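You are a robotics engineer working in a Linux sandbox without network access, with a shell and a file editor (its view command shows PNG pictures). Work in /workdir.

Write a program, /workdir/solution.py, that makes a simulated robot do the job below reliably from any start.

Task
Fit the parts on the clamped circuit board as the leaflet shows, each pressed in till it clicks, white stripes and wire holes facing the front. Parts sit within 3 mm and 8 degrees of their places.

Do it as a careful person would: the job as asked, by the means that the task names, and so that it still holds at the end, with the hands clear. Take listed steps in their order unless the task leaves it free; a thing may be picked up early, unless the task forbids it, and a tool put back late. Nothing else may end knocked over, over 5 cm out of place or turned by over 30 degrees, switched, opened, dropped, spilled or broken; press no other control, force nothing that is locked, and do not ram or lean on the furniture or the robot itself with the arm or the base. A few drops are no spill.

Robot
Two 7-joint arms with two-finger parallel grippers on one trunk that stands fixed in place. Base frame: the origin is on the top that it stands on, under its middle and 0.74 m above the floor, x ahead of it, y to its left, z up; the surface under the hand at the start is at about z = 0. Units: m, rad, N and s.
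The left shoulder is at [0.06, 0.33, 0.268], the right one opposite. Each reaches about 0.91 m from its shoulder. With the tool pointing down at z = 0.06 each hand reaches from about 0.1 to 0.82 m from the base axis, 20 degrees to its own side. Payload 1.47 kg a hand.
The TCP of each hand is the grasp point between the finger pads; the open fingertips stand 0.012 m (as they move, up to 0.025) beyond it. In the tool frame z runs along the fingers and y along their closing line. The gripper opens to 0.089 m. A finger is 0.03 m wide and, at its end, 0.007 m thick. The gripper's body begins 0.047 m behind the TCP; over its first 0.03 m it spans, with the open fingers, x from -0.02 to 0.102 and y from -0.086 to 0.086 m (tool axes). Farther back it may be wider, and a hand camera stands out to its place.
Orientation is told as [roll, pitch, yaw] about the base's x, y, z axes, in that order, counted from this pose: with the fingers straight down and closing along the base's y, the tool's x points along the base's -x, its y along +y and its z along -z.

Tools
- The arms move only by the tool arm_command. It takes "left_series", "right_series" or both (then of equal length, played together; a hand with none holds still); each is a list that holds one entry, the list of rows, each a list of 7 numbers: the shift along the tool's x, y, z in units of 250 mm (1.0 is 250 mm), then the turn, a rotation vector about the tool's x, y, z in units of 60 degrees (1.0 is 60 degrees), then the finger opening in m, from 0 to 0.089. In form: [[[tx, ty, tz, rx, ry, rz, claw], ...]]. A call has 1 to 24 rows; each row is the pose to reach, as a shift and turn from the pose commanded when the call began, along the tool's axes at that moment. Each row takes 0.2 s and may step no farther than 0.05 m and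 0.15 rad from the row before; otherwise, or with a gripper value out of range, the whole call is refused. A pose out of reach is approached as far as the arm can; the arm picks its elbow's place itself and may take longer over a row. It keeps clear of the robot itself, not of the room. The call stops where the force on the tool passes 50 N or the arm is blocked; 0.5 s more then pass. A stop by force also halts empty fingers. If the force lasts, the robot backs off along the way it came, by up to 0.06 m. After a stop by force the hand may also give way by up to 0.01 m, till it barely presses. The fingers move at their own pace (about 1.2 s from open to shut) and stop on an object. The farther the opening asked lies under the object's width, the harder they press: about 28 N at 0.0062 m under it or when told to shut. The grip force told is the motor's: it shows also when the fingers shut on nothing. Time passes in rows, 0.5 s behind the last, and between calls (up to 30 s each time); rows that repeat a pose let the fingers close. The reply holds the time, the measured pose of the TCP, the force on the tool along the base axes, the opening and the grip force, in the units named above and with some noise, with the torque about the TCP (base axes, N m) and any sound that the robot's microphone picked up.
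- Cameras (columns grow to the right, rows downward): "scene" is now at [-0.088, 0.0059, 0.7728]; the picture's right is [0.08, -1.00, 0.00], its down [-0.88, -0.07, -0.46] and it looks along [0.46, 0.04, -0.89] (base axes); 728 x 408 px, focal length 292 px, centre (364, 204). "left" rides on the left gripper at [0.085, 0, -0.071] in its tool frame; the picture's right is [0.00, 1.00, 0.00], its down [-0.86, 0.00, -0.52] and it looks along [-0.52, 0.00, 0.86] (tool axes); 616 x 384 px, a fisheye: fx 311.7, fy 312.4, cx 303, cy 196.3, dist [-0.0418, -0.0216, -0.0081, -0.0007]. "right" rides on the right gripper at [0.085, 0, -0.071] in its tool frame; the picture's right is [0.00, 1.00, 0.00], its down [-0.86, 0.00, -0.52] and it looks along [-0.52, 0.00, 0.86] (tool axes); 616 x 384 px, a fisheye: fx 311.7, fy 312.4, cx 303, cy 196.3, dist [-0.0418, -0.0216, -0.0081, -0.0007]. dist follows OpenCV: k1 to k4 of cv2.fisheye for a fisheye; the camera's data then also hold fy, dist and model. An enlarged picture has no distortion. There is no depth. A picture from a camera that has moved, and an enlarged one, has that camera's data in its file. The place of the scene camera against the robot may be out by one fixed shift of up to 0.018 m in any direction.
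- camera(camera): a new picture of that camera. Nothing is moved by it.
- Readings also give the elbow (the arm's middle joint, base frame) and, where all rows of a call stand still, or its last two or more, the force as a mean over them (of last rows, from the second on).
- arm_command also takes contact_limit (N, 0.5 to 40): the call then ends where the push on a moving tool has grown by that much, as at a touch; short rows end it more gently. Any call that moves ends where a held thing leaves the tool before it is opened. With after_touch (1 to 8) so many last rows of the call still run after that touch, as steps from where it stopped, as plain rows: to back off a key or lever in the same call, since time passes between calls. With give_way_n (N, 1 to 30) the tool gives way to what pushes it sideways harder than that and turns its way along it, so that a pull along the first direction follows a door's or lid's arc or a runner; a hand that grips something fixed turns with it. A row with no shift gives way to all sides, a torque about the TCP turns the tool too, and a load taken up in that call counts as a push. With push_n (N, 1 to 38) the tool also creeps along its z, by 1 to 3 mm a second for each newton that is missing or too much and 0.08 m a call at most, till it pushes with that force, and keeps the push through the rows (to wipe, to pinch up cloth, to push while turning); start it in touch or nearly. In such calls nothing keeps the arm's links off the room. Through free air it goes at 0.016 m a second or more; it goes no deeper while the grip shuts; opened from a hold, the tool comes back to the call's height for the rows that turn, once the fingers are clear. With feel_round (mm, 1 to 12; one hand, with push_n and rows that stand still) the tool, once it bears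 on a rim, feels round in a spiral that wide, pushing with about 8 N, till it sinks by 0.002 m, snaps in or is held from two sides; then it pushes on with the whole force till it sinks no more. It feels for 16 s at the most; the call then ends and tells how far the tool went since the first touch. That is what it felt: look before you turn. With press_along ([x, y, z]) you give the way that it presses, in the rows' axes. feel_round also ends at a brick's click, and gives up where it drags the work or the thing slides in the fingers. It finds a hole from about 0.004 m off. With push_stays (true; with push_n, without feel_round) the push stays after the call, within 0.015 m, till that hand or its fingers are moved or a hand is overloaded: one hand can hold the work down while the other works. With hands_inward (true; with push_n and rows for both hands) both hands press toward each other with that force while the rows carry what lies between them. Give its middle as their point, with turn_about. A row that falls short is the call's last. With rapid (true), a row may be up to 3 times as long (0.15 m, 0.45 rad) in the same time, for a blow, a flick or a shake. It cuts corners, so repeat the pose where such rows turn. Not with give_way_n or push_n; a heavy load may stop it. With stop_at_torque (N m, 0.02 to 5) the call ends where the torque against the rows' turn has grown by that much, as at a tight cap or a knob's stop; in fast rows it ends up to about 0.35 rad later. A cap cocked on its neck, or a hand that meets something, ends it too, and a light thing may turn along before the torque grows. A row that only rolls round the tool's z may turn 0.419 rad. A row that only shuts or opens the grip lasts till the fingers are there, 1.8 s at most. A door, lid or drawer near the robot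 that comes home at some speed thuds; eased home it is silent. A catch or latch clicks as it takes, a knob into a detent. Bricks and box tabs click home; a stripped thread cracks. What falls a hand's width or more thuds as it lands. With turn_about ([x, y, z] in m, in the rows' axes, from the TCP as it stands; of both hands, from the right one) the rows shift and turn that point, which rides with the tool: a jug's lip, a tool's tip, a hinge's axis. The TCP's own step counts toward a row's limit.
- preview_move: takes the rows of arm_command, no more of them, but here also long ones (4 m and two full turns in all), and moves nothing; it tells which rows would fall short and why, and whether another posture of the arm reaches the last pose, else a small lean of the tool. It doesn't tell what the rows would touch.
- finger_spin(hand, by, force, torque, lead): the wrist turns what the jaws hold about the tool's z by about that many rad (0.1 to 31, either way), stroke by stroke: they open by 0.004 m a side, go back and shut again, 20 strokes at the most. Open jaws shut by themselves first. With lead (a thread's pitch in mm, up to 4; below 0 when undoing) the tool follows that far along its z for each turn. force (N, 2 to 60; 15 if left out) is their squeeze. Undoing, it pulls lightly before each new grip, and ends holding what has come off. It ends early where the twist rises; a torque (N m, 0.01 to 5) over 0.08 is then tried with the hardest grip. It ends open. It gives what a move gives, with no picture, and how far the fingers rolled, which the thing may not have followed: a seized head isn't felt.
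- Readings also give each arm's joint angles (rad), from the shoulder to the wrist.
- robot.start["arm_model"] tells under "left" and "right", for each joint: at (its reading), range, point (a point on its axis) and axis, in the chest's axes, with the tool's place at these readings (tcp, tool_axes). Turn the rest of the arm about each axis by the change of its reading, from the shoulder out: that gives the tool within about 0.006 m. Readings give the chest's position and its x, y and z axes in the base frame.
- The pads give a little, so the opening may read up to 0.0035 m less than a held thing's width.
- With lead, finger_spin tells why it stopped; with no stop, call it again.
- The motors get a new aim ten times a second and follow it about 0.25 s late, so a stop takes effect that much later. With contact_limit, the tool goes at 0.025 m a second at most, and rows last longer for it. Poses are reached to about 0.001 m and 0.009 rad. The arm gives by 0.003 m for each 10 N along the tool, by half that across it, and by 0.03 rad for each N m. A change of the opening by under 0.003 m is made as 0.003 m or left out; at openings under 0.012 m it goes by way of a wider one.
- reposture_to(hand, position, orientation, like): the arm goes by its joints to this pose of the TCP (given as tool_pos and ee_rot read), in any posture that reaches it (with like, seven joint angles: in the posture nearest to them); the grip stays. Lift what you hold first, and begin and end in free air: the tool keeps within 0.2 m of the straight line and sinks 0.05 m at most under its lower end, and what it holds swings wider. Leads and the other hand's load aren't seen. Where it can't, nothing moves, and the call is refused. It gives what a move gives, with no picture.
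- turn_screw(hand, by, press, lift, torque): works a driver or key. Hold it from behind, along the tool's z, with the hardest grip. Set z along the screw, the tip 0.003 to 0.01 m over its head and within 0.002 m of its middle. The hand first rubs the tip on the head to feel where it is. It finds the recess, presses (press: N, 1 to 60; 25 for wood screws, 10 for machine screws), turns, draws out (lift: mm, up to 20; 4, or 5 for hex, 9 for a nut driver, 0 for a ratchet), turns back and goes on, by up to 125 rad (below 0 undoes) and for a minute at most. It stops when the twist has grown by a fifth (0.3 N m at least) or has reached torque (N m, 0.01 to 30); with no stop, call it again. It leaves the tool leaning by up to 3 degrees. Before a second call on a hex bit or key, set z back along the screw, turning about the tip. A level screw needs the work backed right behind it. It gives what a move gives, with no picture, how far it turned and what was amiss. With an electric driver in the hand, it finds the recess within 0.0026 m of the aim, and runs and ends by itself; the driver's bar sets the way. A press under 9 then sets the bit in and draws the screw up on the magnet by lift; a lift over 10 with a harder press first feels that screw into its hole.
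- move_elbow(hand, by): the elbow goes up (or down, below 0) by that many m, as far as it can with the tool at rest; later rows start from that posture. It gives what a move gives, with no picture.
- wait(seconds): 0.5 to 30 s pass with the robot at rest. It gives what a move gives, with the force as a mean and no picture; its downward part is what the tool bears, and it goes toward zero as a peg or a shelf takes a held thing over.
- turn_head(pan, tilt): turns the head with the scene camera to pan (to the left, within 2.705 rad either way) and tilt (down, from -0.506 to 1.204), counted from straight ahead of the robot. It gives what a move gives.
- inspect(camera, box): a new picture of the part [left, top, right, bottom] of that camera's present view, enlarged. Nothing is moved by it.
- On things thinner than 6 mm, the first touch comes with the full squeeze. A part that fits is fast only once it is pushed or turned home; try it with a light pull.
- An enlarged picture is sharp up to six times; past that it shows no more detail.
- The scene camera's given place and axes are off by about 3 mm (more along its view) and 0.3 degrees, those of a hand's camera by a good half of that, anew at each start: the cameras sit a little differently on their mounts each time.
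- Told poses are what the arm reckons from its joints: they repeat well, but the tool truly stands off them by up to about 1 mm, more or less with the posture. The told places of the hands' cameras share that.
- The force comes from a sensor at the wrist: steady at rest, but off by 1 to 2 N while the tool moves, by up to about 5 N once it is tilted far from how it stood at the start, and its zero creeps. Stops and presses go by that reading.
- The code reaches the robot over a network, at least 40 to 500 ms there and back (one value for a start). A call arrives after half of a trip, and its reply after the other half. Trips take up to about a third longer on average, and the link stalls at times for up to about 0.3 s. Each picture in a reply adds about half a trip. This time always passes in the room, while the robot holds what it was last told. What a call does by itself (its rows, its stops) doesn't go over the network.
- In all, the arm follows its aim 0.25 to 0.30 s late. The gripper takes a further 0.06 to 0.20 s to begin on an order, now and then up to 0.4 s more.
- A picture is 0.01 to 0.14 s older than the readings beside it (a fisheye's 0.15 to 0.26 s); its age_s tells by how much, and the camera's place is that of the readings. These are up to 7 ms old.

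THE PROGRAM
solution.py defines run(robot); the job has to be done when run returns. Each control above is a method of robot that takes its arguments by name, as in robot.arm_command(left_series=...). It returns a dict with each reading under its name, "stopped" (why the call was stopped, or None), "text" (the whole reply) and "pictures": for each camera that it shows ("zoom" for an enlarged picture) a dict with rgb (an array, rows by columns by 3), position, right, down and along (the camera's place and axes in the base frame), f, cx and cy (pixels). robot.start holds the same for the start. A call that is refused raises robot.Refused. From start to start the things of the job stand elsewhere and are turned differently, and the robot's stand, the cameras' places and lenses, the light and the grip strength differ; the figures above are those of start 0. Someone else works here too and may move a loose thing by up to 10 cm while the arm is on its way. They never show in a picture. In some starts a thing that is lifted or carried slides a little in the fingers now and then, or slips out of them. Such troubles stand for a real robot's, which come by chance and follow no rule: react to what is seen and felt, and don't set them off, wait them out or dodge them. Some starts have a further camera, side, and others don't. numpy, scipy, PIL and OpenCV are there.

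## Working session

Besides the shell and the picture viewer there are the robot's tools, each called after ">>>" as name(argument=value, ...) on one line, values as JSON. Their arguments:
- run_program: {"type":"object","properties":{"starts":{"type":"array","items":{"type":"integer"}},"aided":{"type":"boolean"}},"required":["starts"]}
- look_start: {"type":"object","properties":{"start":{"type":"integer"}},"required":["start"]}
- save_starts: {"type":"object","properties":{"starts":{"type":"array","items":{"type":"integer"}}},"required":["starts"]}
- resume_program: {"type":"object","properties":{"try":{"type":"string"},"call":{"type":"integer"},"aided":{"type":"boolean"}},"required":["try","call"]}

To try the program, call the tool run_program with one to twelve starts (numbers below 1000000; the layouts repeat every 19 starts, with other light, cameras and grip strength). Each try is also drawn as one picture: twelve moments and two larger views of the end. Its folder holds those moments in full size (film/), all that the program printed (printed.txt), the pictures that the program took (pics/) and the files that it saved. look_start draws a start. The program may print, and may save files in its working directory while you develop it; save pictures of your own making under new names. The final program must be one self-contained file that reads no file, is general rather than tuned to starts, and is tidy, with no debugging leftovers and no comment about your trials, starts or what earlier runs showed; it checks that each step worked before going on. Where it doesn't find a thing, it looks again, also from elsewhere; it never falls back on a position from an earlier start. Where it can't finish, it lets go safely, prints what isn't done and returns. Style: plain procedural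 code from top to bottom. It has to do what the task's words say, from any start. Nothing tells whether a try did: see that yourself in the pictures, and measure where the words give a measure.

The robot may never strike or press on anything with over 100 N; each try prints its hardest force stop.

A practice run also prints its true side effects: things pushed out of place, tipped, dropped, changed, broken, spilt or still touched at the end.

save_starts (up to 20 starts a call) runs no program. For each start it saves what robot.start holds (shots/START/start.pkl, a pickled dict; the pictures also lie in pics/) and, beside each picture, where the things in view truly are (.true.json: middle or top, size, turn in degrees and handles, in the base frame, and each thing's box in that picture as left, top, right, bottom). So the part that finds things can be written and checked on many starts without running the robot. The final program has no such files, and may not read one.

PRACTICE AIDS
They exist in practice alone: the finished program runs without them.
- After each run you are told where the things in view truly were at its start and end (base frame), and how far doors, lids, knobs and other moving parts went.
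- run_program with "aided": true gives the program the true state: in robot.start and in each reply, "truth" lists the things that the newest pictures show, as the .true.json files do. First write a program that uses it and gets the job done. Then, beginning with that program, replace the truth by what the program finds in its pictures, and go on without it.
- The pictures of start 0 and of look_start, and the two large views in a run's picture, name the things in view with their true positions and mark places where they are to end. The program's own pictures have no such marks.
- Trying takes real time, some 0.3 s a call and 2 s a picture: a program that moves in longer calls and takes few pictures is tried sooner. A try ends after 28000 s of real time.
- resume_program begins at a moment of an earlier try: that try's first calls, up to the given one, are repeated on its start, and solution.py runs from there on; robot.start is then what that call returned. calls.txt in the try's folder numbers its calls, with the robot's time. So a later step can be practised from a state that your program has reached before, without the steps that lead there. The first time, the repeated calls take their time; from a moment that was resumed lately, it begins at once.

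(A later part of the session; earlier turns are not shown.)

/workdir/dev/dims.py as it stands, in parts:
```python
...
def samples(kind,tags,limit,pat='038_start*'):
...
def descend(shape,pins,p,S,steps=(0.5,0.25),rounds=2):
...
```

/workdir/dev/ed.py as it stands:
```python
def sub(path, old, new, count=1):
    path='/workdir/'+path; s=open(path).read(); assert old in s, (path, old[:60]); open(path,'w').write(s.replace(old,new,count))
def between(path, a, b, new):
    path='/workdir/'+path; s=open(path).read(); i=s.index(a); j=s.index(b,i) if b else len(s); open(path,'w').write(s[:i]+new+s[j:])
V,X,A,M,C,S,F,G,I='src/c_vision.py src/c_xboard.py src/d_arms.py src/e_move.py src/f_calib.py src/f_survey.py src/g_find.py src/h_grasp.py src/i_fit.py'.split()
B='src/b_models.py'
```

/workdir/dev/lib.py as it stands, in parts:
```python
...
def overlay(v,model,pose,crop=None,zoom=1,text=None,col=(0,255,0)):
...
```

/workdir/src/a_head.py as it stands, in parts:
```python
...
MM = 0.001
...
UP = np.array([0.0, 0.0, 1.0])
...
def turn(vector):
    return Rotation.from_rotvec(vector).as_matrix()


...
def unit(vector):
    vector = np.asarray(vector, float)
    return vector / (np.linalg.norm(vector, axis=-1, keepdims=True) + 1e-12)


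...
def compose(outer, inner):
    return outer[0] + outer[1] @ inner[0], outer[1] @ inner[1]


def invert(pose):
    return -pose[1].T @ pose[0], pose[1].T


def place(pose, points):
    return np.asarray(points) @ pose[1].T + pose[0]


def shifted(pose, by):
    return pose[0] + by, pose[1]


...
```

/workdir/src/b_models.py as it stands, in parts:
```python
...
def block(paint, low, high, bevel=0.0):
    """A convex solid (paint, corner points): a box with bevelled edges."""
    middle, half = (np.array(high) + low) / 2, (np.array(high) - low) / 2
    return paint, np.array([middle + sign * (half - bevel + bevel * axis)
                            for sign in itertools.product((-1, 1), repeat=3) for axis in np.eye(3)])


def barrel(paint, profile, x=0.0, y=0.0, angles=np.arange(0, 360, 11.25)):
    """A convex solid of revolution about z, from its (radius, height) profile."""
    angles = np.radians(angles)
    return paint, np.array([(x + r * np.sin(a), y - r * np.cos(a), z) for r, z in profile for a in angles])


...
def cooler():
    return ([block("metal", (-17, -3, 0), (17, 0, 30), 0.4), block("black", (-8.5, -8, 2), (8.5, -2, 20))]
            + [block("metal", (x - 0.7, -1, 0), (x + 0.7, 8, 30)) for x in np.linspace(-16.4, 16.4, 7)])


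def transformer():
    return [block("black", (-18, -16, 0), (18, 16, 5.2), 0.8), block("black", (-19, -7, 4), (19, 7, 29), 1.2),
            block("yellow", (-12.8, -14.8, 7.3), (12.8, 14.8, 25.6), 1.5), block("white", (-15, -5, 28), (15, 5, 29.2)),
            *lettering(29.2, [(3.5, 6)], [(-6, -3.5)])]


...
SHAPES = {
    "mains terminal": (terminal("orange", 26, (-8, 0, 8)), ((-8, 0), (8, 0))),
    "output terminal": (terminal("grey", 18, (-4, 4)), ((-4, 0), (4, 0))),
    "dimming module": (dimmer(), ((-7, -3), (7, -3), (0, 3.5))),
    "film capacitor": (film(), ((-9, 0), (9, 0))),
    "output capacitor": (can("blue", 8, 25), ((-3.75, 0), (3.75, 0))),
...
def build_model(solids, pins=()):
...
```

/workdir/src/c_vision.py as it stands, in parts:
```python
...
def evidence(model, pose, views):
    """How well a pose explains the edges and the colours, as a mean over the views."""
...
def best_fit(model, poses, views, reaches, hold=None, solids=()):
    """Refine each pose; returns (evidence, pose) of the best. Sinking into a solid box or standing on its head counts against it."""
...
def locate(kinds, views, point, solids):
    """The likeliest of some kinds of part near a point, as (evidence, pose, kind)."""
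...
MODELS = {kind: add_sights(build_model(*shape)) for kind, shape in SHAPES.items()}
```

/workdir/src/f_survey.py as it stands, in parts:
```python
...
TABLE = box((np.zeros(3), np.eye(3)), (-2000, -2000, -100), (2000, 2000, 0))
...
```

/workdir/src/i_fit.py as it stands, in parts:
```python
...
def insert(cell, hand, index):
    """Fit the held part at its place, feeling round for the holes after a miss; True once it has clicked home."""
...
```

View /workdir/pics/m.png

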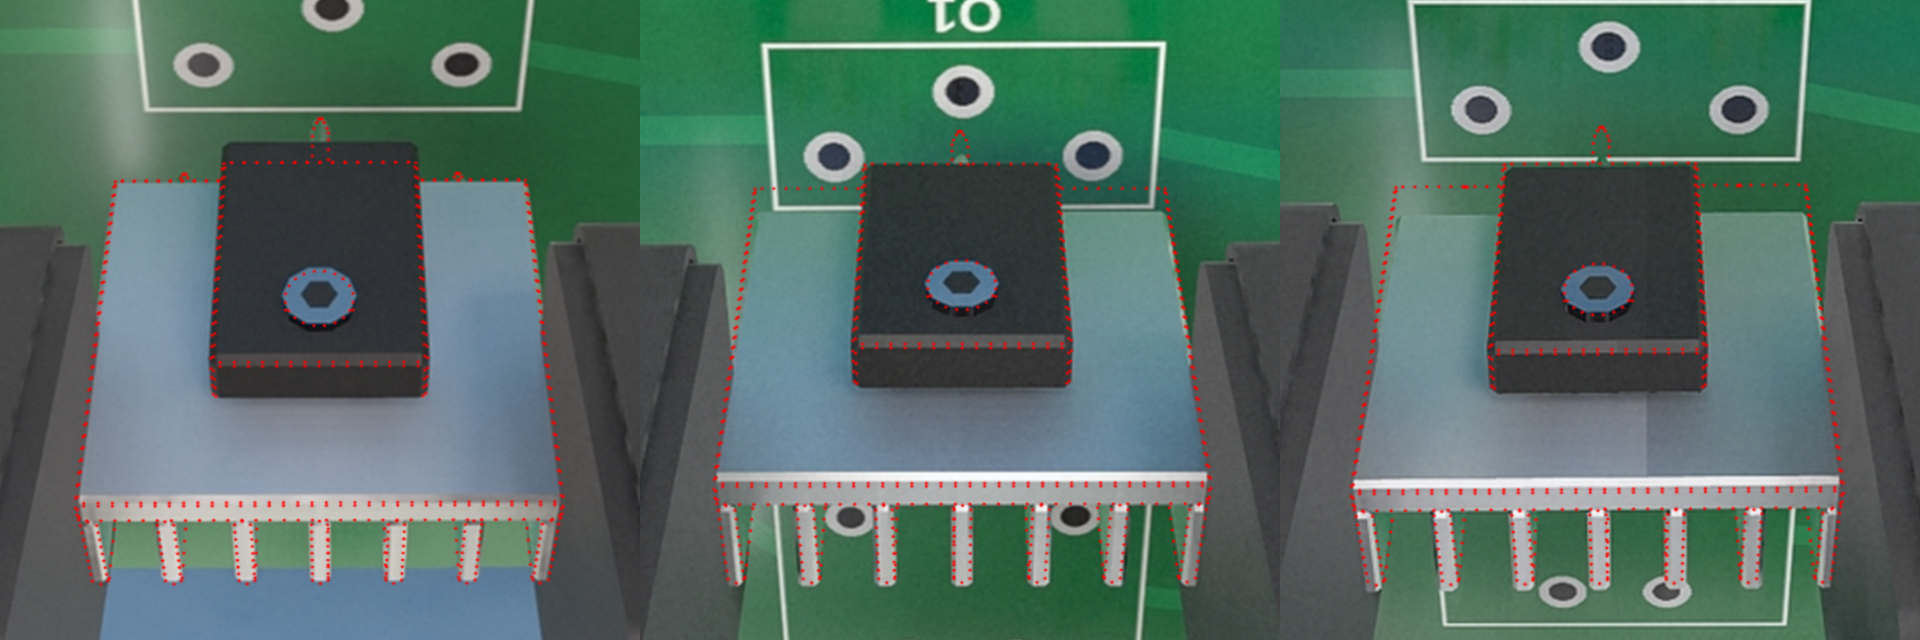

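```bash
cd /workdir/dev; export OMP_NUM_THREADS=1 OPENBLAS_NUM_THREADS=1; cat > t3.py <<'EOF'
from dims import *
def shape(p):
    return ([block("metal", (-17, -p['p0'], 0), (17, p['p1'], 30), 0.4), block("black", (-p['tx'], -p['ty'], p['z0']), (p['tx'], -2, p['z1']),0.6),
             ("any",barrel("any",((p['sr'],p['ty']-1),(p['sr'],p['ty']+p['sh'])),angles=np.arange(0,360,36))[1][:,[0,2,1]]*(1,-1,1)+(0,0,p['sz']))]
            + [block("metal", (x - p['f']/2, -2, 0), (x + p['f']/2, 8, 30)) for x in np.linspace(-p['fx'], p['fx'], 7)])
p=dict(p0=3.5,p1=-1,tx=7.75,ty=8,z0=0,z1=21,sr=2.6,sh=0.6,sz=15.5,f=1.2,fx=16.3)
pins=SHAPES['transistor cooler'][1]
m0=MODELS['transistor cooler']
S=samples('transistor cooler',('lastlook','inhand'),70)
S=[D for D in S if evidence(m0,D['pose'],D['views'])>(8 if D['name'][2]=='inhand' else 40)][::2]; print(len(S))
for _ in range(2):
  m=build_model(shape(p),pins)
  for D in S:
    v=D['views'][0]; T=v['tool']; mid=place(D['pose'],m['middle'])
    st=[compose((mid+dz*MM*unit(mid-v['at']),turn(a*T[1][:,1])),shifted(D['pose'],-mid)) for a in (-0.12,-0.06,0,0.06,0.12) for dz in (-2,0,2)]
    D['pose']=best_fit(m,st,[v],(1.5,0.8,0.5))[1]
  p=descend(shape,pins,p,S)
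m=build_model(shape(p),pins)
print([round(evidence(m,D['pose'],D['views'])) for D in S])
top=[D for D in S if abs(compose(invert(D['views'][0]['tool']),D['pose'])[1][2,2])>0.8]
for D in top:
    T=D['views'][0]['tool']; a=compose(invert(T),D['start']); b=compose(invert(T),D['pose']); print(D['name'],np.degrees(np.arcsin([a[1][0,2],b[1][0,2]])).round(1),a[0]/MM,b[0]/MM)
ims=[cv2.resize(overlay(D['views'][0],m,D['pose'],27,2,col=(0,0,255)),(640,640),interpolation=cv2.INTER_AREA) for D in top][:3]
cv2.imwrite('../pics/m.png',np.hstack(ims))
EOF
python t3.py
```

```text
23
start 87.84821186709695
0.5 91.1 {'p0': 3.0, 'p1': -0.5, 'tx': 7.75, 'ty': 8, 'z0': 0, 'z1': 21.5, 'sr': 2.6, 'sh': 0.09999999999999998, 'sz': 15.5, 'f': 1.2, 'fx': 16.3}
0.5 94.3 {'p0': 3.0, 'p1': 0.0, 'tx': 7.75, 'ty': 8, 'z0': 0, 'z1': 22.0, 'sr': 2.6, 'sh': 0.09999999999999998, 'sz': 16.0, 'f': 1.2, 'fx': 16.3}
0.25 96.5 {'p0': 3.0, 'p1': 0.25, 'tx': 8.0, 'ty': 8, 'z0': 0, 'z1': 22.0, 'sr': 2.85, 'sh': 0.09999999999999998, 'sz': 16.0, 'f': 1.2, 'fx': 16.55}
0.25 97.9 {'p0': 3.25, 'p1': 0.25, 'tx': 8.0, 'ty': 8.25, 'z0': 0, 'z1': 22.0, 'sr': 2.85, 'sh': 0.09999999999999998, 'sz': 16.0, 'f': 1.2, 'fx': 16.55}
start 98.39744529407015
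0.5 98.4 {'p0': 3.25, 'p1': 0.25, 'tx': 8.0, 'ty': 8.25, 'z0': 0, 'z1': 22.0, 'sr': 2.85, 'sh': 0.09999999999999998, 'sz': 16.0, 'f': 1.2, 'fx': 16.55}
0.25 98.4 {'p0': 3.25, 'p1': 0.25, 'tx': 8.0, 'ty': 8.25, 'z0': 0, 'z1': 22.0, 'sr': 2.85, 'sh': 0.09999999999999998, 'sz': 16.0, 'f': 1.2, 'fx': 16.55}
[134, 138, 80, 117, 68, 120, 121, 72, 74, 125, 72, 99, 123, 73, 131, 86, 88, 68, 99, 62, 115, 98, 67]
('038_start60', 45, 'inhand') [-11.4 -12.9] [ 5.366  0.    39.417] [ 3.01  -0.249 41.972]
('038_start62', 89, 'inhand') [ 0.9 -1.4] [ 0.543  0.    38.363] [-1.446  0.197 45.313]
('038_start64', 41, 'inhand') [-1.5 -1.9] [ 0.678 -0.    37.453] [-2.962 -0.263 42.075]
('038_start64', 43, 'inhand') [-4.4 -3. ] [-0.145  0.102 40.007] [-2.72  -0.072 41.777]
('038_start66', 40, 'inhand') [-2.7 -5.5] [ 0.342  0.    38.438] [-0.274  0.032 44.72 ]
('038_start67', 59, 'inhand') [0.2 3. ] [ 0.142 -0.    36.216] [-6.422  0.246 42.494]
('038_start69', 51, 'inhand') [ 0.6 -1.1] [-0.329 -0.    40.609] [-0.781  0.22  43.153]
('038_start70', 39, 'inhand') [-1.8 -1.2] [-3.264 -0.028 41.416] [-3.434  0.093 41.244]
('038_start73', 64, 'inhand') [-3.7 -2. ] [ 0.309  0.145 41.368] [-1.682  0.146 42.429]
('038_start75', 42, 'inhand') [-4.1 -3.6] [ 0.247  0.07  41.377] [-1.251  0.113 42.406]
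```

View /workdir/pics/m.png

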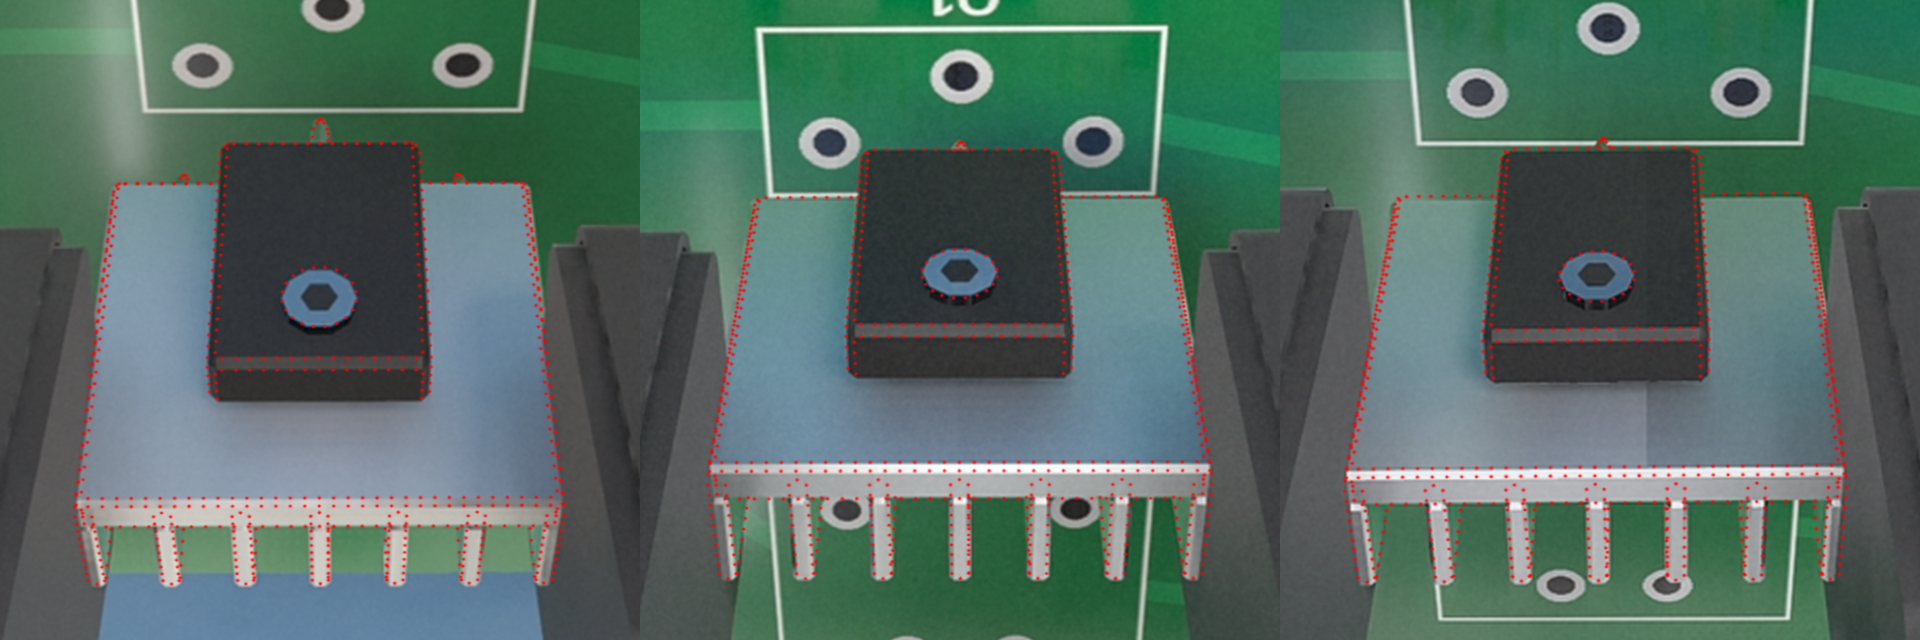

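```bash
cd /workdir && python - <<'EOF'
import sys; sys.path.insert(0,'dev')
from ed import *
between(B,'def cooler():','def transformer():','''def cooler():
    screw = barrel("any", ((2.8, -8.3), (2.8, -7)), angles=np.arange(0, 360, 36))[1][:, [0, 2, 1]] + (0, 0, 16)
    return ([block("metal", (-17, -3, 0), (17, 0, 30), 0.4), block("black", (-8, -8, 0), (8, -2, 22), 0.6), ("any", screw)]
            + [block("metal", (x - 0.6, -0.5, 0), (x + 0.6, 8, 30)) for x in np.linspace(-16.4, 16.4, 7)])


''')
EOF
python - <<'EOF'
import glob,re,collections,numpy as np
R=collections.defaultdict(list)
num=lambda s:np.array(s.split(),float)
for run in sorted(glob.glob('/workdir/runs/038*')):
    st=0
    for l in open(run+'/log.txt'):
        w=l.split()
        if len(w)<2: continue
        if w[1]=='in':
            b=[num(s) for s in re.findall(r'\[(.*?)\]',l)]
            if st==2: R[kind].append(f"{run[-2:]}:g({g[0]:+.0f},{g[2]:+.0f}) t({b[0][0]:+.0f},{b[0][2]:+.0f})"); st=0
            g=b[0]
        if w[1]=='taking': st=1
        if w[1]=='grip': 
            st=2 if st==1 else 0; kind=' '.join(w[3:5])
for k,v in R.items(): print(k,'  '.join(v[:11]))
EOF
grep -B8 -A8 -m1 "in hand d089" runs/038_start62/log.txt | cut -c1-200
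```

```text
mains terminal 58:g(-0,+0) t(-3,+3)  60:g(+0,+0) t(-2,+1)  61:g(-0,-0) t(-1,+0)  62:g(-3,+6) t(-2,+4)  63:g(-0,-0) t(-3,+3)  64:g(-0,+0) t(-1,+2)  66:g(+2,+2) t(+0,+1)  67:g(-0,+0) t(-0,+0)  69:g(-0,+0) t(-1,-0)  70:g(-0,+0) t(-0,+1)  73:g(-0,+0) t(-2,+1)
output terminal 58:g(+0,+0) t(-0,+0)  60:g(+0,+0) t(-0,+0)  61:g(-0,-0) t(-0,-0)  62:g(-0,-0) t(+0,+0)  63:g(-0,+0) t(-0,+0)  64:g(+0,+0) t(-0,+0)  66:g(-0,-0) t(-0,-0)  67:g(-0,+0) t(+0,+0)  69:g(-0,-0) t(-1,-0)  70:g(-0,-0) t(+1,+1)  73:g(-0,+0) t(+0,+0)
dimming module 58:g(+0,+1) t(+0,+1)  60:g(+0,+0) t(-0,-0)  61:g(-0,-0) t(-1,+2)  62:g(+1,+1) t(+0,+0)  63:g(-0,-0) t(+0,+0)  64:g(+0,+0) t(-3,+3)  66:g(-0,-0) t(+0,+0)  67:g(-0,+0) t(-0,-0)  69:g(-0,-0) t(+0,+6)  70:g(-0,+0) t(-0,-1)  73:g(-1,-1) t(+0,-0)
film capacitor 58:g(-0,+0) t(-3,+3)  60:g(-0,+0) t(-3,+3)  61:g(-0,+0) t(-2,+4)  62:g(+1,+1) t(+0,+1)  63:g(+0,+0) t(-3,+3)  64:g(-0,+0) t(-2,+4)  66:g(-0,+0) t(+1,+1)  67:g(-0,+0) t(-3,+3)  69:g(-0,+0) t(-2,+4)  70:g(-1,-0) t(+0,+1)  73:g(-0,+0) t(-4,+5)
output capacitor 58:g(+0,+1) t(-3,+3)  58:g(-0,-0) t(-2,+4)  60:g(+0,+0) t(-3,+3)  60:g(-0,-1) t(-0,+6)  61:g(-0,-0) t(-2,+4)  61:g(+0,+0) t(+0,+1)  62:g(-0,-0) t(-3,+3)  62:g(-0,-0) t(-0,+0)  63:g(+1,+1) t(-1,+3)  63:g(-0,-0) t(-0,+0)  64:g(-0,+0) t(+1,+1)
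ring choke 58:g(-2,+4) t(-0,-0)  60:g(-2,+3) t(-0,-0)  62:g(-1,-0) t(-0,-0)  63:g(-3,+3) t(-1,-0)  64:g(-0,+0) t(-4,+3)  66:g(-3,+3) t(+0,+0)  67:g(-1,-0) t(+0,+0)  69:g(-0,+0) t(-3,+6)  70:g(-0,+0) t(-0,-0)  73:g(-0,+0) t(-3,+3)  75:g(+1,+1) t(-3,+6)
transistor cooler 58:g(-2,+6) t(-3,+3)  60:g(-0,-0) t(-3,+3)  62:g(+0,+3) t(-2,+7)  63:g(+1,+1) t(+0,+1)  64:g(-0,-0) t(-2,+4)  66:g(-0,-0) t(-2,+7)  67:g(-2,+4) t(-4,+5)  69:g(+3,-2) t(+1,+1)  70:g(+0,+0) t(-3,+3)  73:g(-0,+0) t(-0,+3)  75:g(+0,+0) t(-0,+3)
bulk capacitor 60:g(-1,-0) t(-1,+2)  60:g(-0,+0) t(-2,+3)  62:g(-0,-0) t(+0,+1)  63:g(+0,+0) t(-2,+4)  63:g(-1,-1) t(-2,+4)  64:g(-0,-0) t(-0,+1)  64:g(-0,-0) t(-0,+0)  66:g(-0,+0) t(-3,+3)  66:g(-0,+0) t(-2,+2)  67:g(-0,+0) t(-2,+4)  67:g(-0,-0) t(-3,+4)
1000 skewed 50 23
1000 in hand d088 left 50.0 [0.3 0.  3.2] [ 0.   1.1 -0. ]
1000 taking [-42.4     0.     21.888] 0.03420745677207887 188.0
1002 close in None [-0.9 -0.2  0.1]
1003 grip right transistor cooler 0.0342 0.0339 27.8
1012 slipped -18 16
1012 skewed 16 13
1012 rolled 16 -52
1012 in hand d089 right 16.0 [-2.1  0.1  6.7] [-0.  3.  0.]
1012 aim 6 [-0.455  0.693  0.001]
1015 slipped 15 19
1015 skewed 15 14
1015 rolled 15 -57
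1015 in hand d090 right 15.0 [0.1 0.1 0.1] [-0.   0.3  0. ]
1015 aim 6 [-0.24   0.498  0.001]
1017 step [0.  0.  7.6] [-0.2 -0.3  7.9] [ 0.  -0.1 -0.1] False
1018 step [0.2 0.2 5.6] [-0.  -0.2  5.8] [ 0.1 -0.5  0. ] False
```

```bash
cd /workdir && python - <<'EOF'
import glob,re,collections,numpy as np
R=collections.defaultdict(list)
for run in sorted(glob.glob('/workdir/runs/03[2-8]*/log.txt')):
    ex=None
    for l in open(run):
        w=l.split()
        if len(w)<2: continue
        if w[1]=='examine':
            m=re.search(r'-> ([a-zA-Z ]+) (-?\d+) \[(.*?)\]',l)
            if m: ex=(m[1],int(m[2]),float(m[3].split()[2]))
        if w[1]=='last' and ex:
            R[ex[0]].append((ex[1],float(w[5]) if not w[4][0].isdigit() and w[4][0]!='-' else float(w[4]),ex[2])); ex=None
for k,v in R.items():
    good=sorted(e for e,l,z in v if l>=7); bad=[(e,round(l),z) for e,l,z in v if l<7]
    print(k,len(good),'low',good[:8],'median',np.median(good),'BAD',bad)
EOF
grep -m2 "last look" runs/038_start62/log.txt; sed -n '/^def survey_again/,$p' src/f_survey.py | head -60
```

```text
mains terminal 42 low [55, 56, 60, 61, 72, 73, 73, 75] median 84.5 BAD []
output terminal 35 low [49, 50, 55, 55, 57, 57, 58, 59] median 65.0 BAD []
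dimming module 47 low [53, 62, 63, 67, 71, 71, 73, 74] median 89.0 BAD [(88, -82, 0.007)]
film capacitor 55 low [52, 57, 60, 60, 62, 63, 63, 63] median 91.0 BAD []
output capacitor 85 low [23, 28, 41, 42, 49, 52, 55, 57] median 69.0 BAD [(24, -8, 0.036)]
ring choke 32 low [33, 37, 41, 44, 53, 55, 57, 59] median 71.5 BAD [(82, -108, 0.009), (25, -1, 0.024)]
transistor cooler 31 low [58, 69, 71, 77, 83, 98, 100, 105] median 114.0 BAD [(56, -24, 0.042), (67, -22, 0.045), (46, -12, 0.042), (39, -34, 0.021), (33, -52, 0.041), (39, -29, 0.043), (49, -13, 0.043), (50, -10, 0.046), (55, -28, 0.051), (53, -26, 0.053), (60, -28, 0.053), (60, -22, 0.054), (50, -37, 0.055), (61, -48, 0.055), (45, -32, 0.052), (40, -27, 0.037), (51, -27, 0.044)]
transformer 42 low [105, 115, 128, 129, 134, 135, 135, 136] median 148.0 BAD []
bulk capacitor 52 low [54, 65, 68, 70, 75, 83, 84, 88] median 102.5 BAD [(35, 3, 0.052)]
41 last look d003 right 71.0 [ 0.8  0.1 -0. ] [-0.1  0.1 -0.6]
86 last look d006 right 84.0 [ 0.1  0.4 -0. ] [ 0. -0.  0.]
def survey_again(cell):
    fixture = view_scene(cell)[1]
    survey(cell, look_round(cell), fixture_changes(cell, fixture))
    cell["stale"] = False


def measure_board(cell):
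    """The board's pose from its solder rings, or None."""
    for heading, hand in itertools.product((np.pi, 2.2, -2.2), HANDS[::-1]):
        if go_to(cell, hand, [aim_pose(cell["board"][0], heading, 0.2, 0.24)]):
            view, board = look(cell, hand, cell["board"][0], 0.13), cell["board"]
            for reach, yaws in ((40, np.radians(np.arange(-6, 6.1, 0.5))), (3, (0,))):
                board, count = fit_board(view, board, *find_rings(view, board, HOLES, reach, yaws), (0, 0, 0.3, 0))
            debug("board", board[0], count)
            if count >= 12:
                return board
    return None


def learn_cell(cell):
    """Find the furniture, the board and the loose things, and calibrate the cameras; False without a board."""
    note(cell, cell["robot"].turn_head(pan=0.0, tilt=1.1))
    cell["board"], fixture = view_scene(cell)
    views = look_round(cell)
    for hand in HANDS:
        own = [view for view in views if view["camera"] == hand]
        if own:
            cell["mat"][hand], cell["mount"][hand] = np.median([view["mat"] for view in own], 0), find_mount(own)
        for view in own:
            view.update(at=place(view["tool"], cell["mount"][hand]), mat=mat_tone(view["rgb"], cell["mat"][hand]))
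    board = measure_board(cell)
    if board is None:
        return False
    error = (board[0] - cell["board"][0]) * (1, 1, 0)
    cell["tall"] = [(middle + error, axes, half) for middle, axes, half in cell["tall"]]
    cell["board"], cell["scene error"], cell["bare fixture"] = board, error, dict(fixture, at=fixture["at"] + error)
    survey(cell, views, 0)
    debug("cell", {h: ((m - CAMERA_AT) / MM).round(1) for h, m in cell["mount"].items()}, error / MM, [(m - a[:, 0] * (h[0] - .012)) for m, a, h in cell["tall"][:1]])
    return True
```

```bash
cd /workdir/dev; export OMP_NUM_THREADS=1 OPENBLAS_NUM_THREADS=1; cat > t3.py <<'EOF'
from dims import *
for kind in ('transistor cooler','ring choke'):
  S=samples(kind,('examine',),200,'03[2-8]*')
  m=MODELS[kind]; out=[]
  for D in S:
    V=D['views']; p=place(D['pose'],m['middle'])
    if kind=='ring choke' and p[2]<0.016 and len(out)%3: out.append(None); continue
    sc,pose,k=locate([kind],V,p*(1,1,0)+UP*(0.012 if p[2]<0.016 else 0.036 if p[2]>0.03 else 0.021),[TABLE])
    if pose is None: out.append(f"{D['name'][0][-2:]}/{D['name'][1]}:none"); continue
    sh=max(evidence(m,compose(pose,(UP*s*MM,np.eye(3))),V) for s in (-3,3))
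    out.append(f"{D['name'][0][-2:]}/{D['name'][1]}:z{place(pose,m['middle'])[2]/MM:.0f} {sc:.0f}>{sh:.0f}")
  print(kind,' | '.join(o for o in out if o))
EOF
time python t3.py
```

```text
transistor cooler 44/14:z7 134>54 | 44/16:z11 5>22 | 44/55:z8 112>45 | 46/55:z43 35>36 | 46/57:none | 46/59:z49 38>38 | 46/61:none | 46/63:z44 36>36 | 46/65:none | 46/67:z7 131>58 | 48/48:z7 91>30 | 50/16:z7 135>59 | 50/19:z14 7>17 | 50/63:z7 127>61 | 51/41:z7 130>62 | 52/50:z16 13>15 | 52/51:z7 119>48 | 53/50:z9 113>54 | 55/44:z31 37>36 | 55/46:none | 55/48:z8 139>66 | 50/14:z7 133>61 | 50/17:z21 11>11 | 46/58:z7 117>52 | 46/65:z7 110>14 | 46/67:z7 112>17 | 50/14:z7 130>60 | 50/17:z23 12>10 | 50/42:z6 116>51 | 50/50:z7 125>22 | 53/33:z11 112>46 | 55/35:z9 128>55 | 58/55:z43 38>31 | 58/59:none | 58/61:z43 43>33 | 58/63:z26 6>10 | 58/65:z7 113>37 | 58/67:z7 115>39 | 60/42:z9 62>35 | 62/65:z41 32>32 | 62/67:z56 33>34 | 62/69:z56 62>62 | 62/71:z59 60>61 | 62/73:z59 55>54 | 62/75:z60 60>59 | 62/77:z21 46>47 | 62/79:z59 48>48 | 62/81:z19 34>36 | 62/83:z21 15>4 | 62/86:z7 124>53 | 63/15:z7 120>48 | 63/53:z8 111>42 | 64/38:z6 107>47 | 66/35:z8 123>65 | 66/37:z7 128>69 | 67/42:z42 17>6 | 67/43:z39 30>31 | 67/45:none | 67/47:z47 39>43 | 67/49:z30 -2>-2 | 67/51:z7 91>20 | 67/53:z7 126>71 | 67/56:z7 130>54 | 69/12:z8 124>60 | 69/14:z20 20>20 | 69/48:z7 133>68 | 70/35:z7 128>58 | 73/60:z7 118>59 | 75/36:z7 100>39 | 75/38:z7 146>65
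ring choke 44/51:z13 72>-15 | 50/56:z9 83>-20 | 52/45:z12 63>-9 | 53/47:z16 50>13 | 55/34:z9 91>-30 | 56/57:z8 101>-1 | 56/61:z35 61>-0 | 56/62:z36 61>-20 | 56/63:z35 69>-2 | 56/64:z36 67>-3 | 56/65:z36 65>-4 | 56/66:z36 58>-9 | 56/67:z35 63>-2 | 56/68:z36 57>-3 | 56/69:z35 67>-6 | 58/50:z39 41>17 | 60/37:z8 74>-29 | 61/63:z16 51>18 | 61/71:z9 90>-14 | 61/77:z24 8>5 | 61/79:z33 2>-0 | 61/89:z45 8>-6 | 61/98:z32 3>0 | 61/100:z21 9>10 | 62/58:z20 18>4 | 62/59:none | 62/60:none | 63/44:z9 79>-17 | 64/32:z8 104>-17 | 69/40:z9 72>-27 | 73/37:z8 74>-22 | 73/45:z31 -0>-10 | 73/51:z8 83>-11
real	2m13.869s
user	2m9.249s
sys	0m4.891s
```

```bash
cd /workdir/dev; export OMP_NUM_THREADS=1 OPENBLAS_NUM_THREADS=1; cat > t3.py <<'EOF'
from dims import *
for kind in SHAPES:
  if 'cool' in kind or 'choke' in kind: continue
  m=MODELS[kind]; out=[]
  for D in samples(kind,('examine',),200,'03[2-8]*'):
    V=D['views']; pose=D['pose']; sc=evidence(m,pose,V)
    if sc<22: continue
    sh=max(evidence(m,compose(pose,(UP*s*MM,np.eye(3))),V) for s in (-3,3))
    out.append((sh/sc,f"{D['name'][0][-2:]}/{D['name'][1]}:z{place(pose,m['middle'])[2]/MM:.0f} {sc:.0f}>{sh:.0f}"))
  out.sort(reverse=True)
  print(kind,len(out),round(np.median([o[0] for o in out]),2),' | '.join(o[1] for o in out[:7]))
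EOF
python t3.py
```

```text
mains terminal 51 0.09 62/7:z11 62>26 | 62/5:z12 67>24 | 62/12:z12 75>13 | 69/2:z7 102>16 | 45/9:z7 147>21 | 45/8:z7 149>20 | 45/13:z7 145>20
output terminal 35 0.11 73/8:z9 80>20 | 64/6:z6 71>17 | 75/6:z6 74>14 | 68/9:z7 71>13 | 66/6:z7 71>12 | 54/8:z6 60>10 | 56/9:z6 63>11
dimming module 48 0.15 50/20:z16 78>19 | 63/16:z16 71>16 | 73/14:z7 98>20 | 75/13:z7 92>18 | 48/12:z7 95>17 | 69/15:z16 71>13 | 62/26:z7 87>15
film capacitor 60 0.14 46/27:z35 63>20 | 62/38:z5 94>21 | 61/20:z6 102>22 | 46/29:z5 89>19 | 61/24:z30 99>20 | 53/22:z5 94>18 | 62/36:z6 85>16
output capacitor 98 0.23 56/33:z34 38>15 | 56/31:z36 24>9 | 67/21:z8 68>23 | 53/2:z8 68>22 | 60/32:z6 76>24 | 73/26:z7 89>28 | 60/30:z6 72>22
transformer 45 0.67 62/91:z19 80>81 | 46/72:z19 114>98 | 51/51:z17 128>108 | 70/42:z18 117>97 | 51/63:z16 114>94 | 66/42:z18 107>85 | 75/46:z18 123>97
bulk capacitor 59 0.31 70/59:z52 35>20 | 70/65:z11 124>66 | 48/60:z10 130>53 | 55/64:z10 110>44 | 66/55:z10 124>49 | 60/52:z11 91>36 | 73/83:z11 107>40
```

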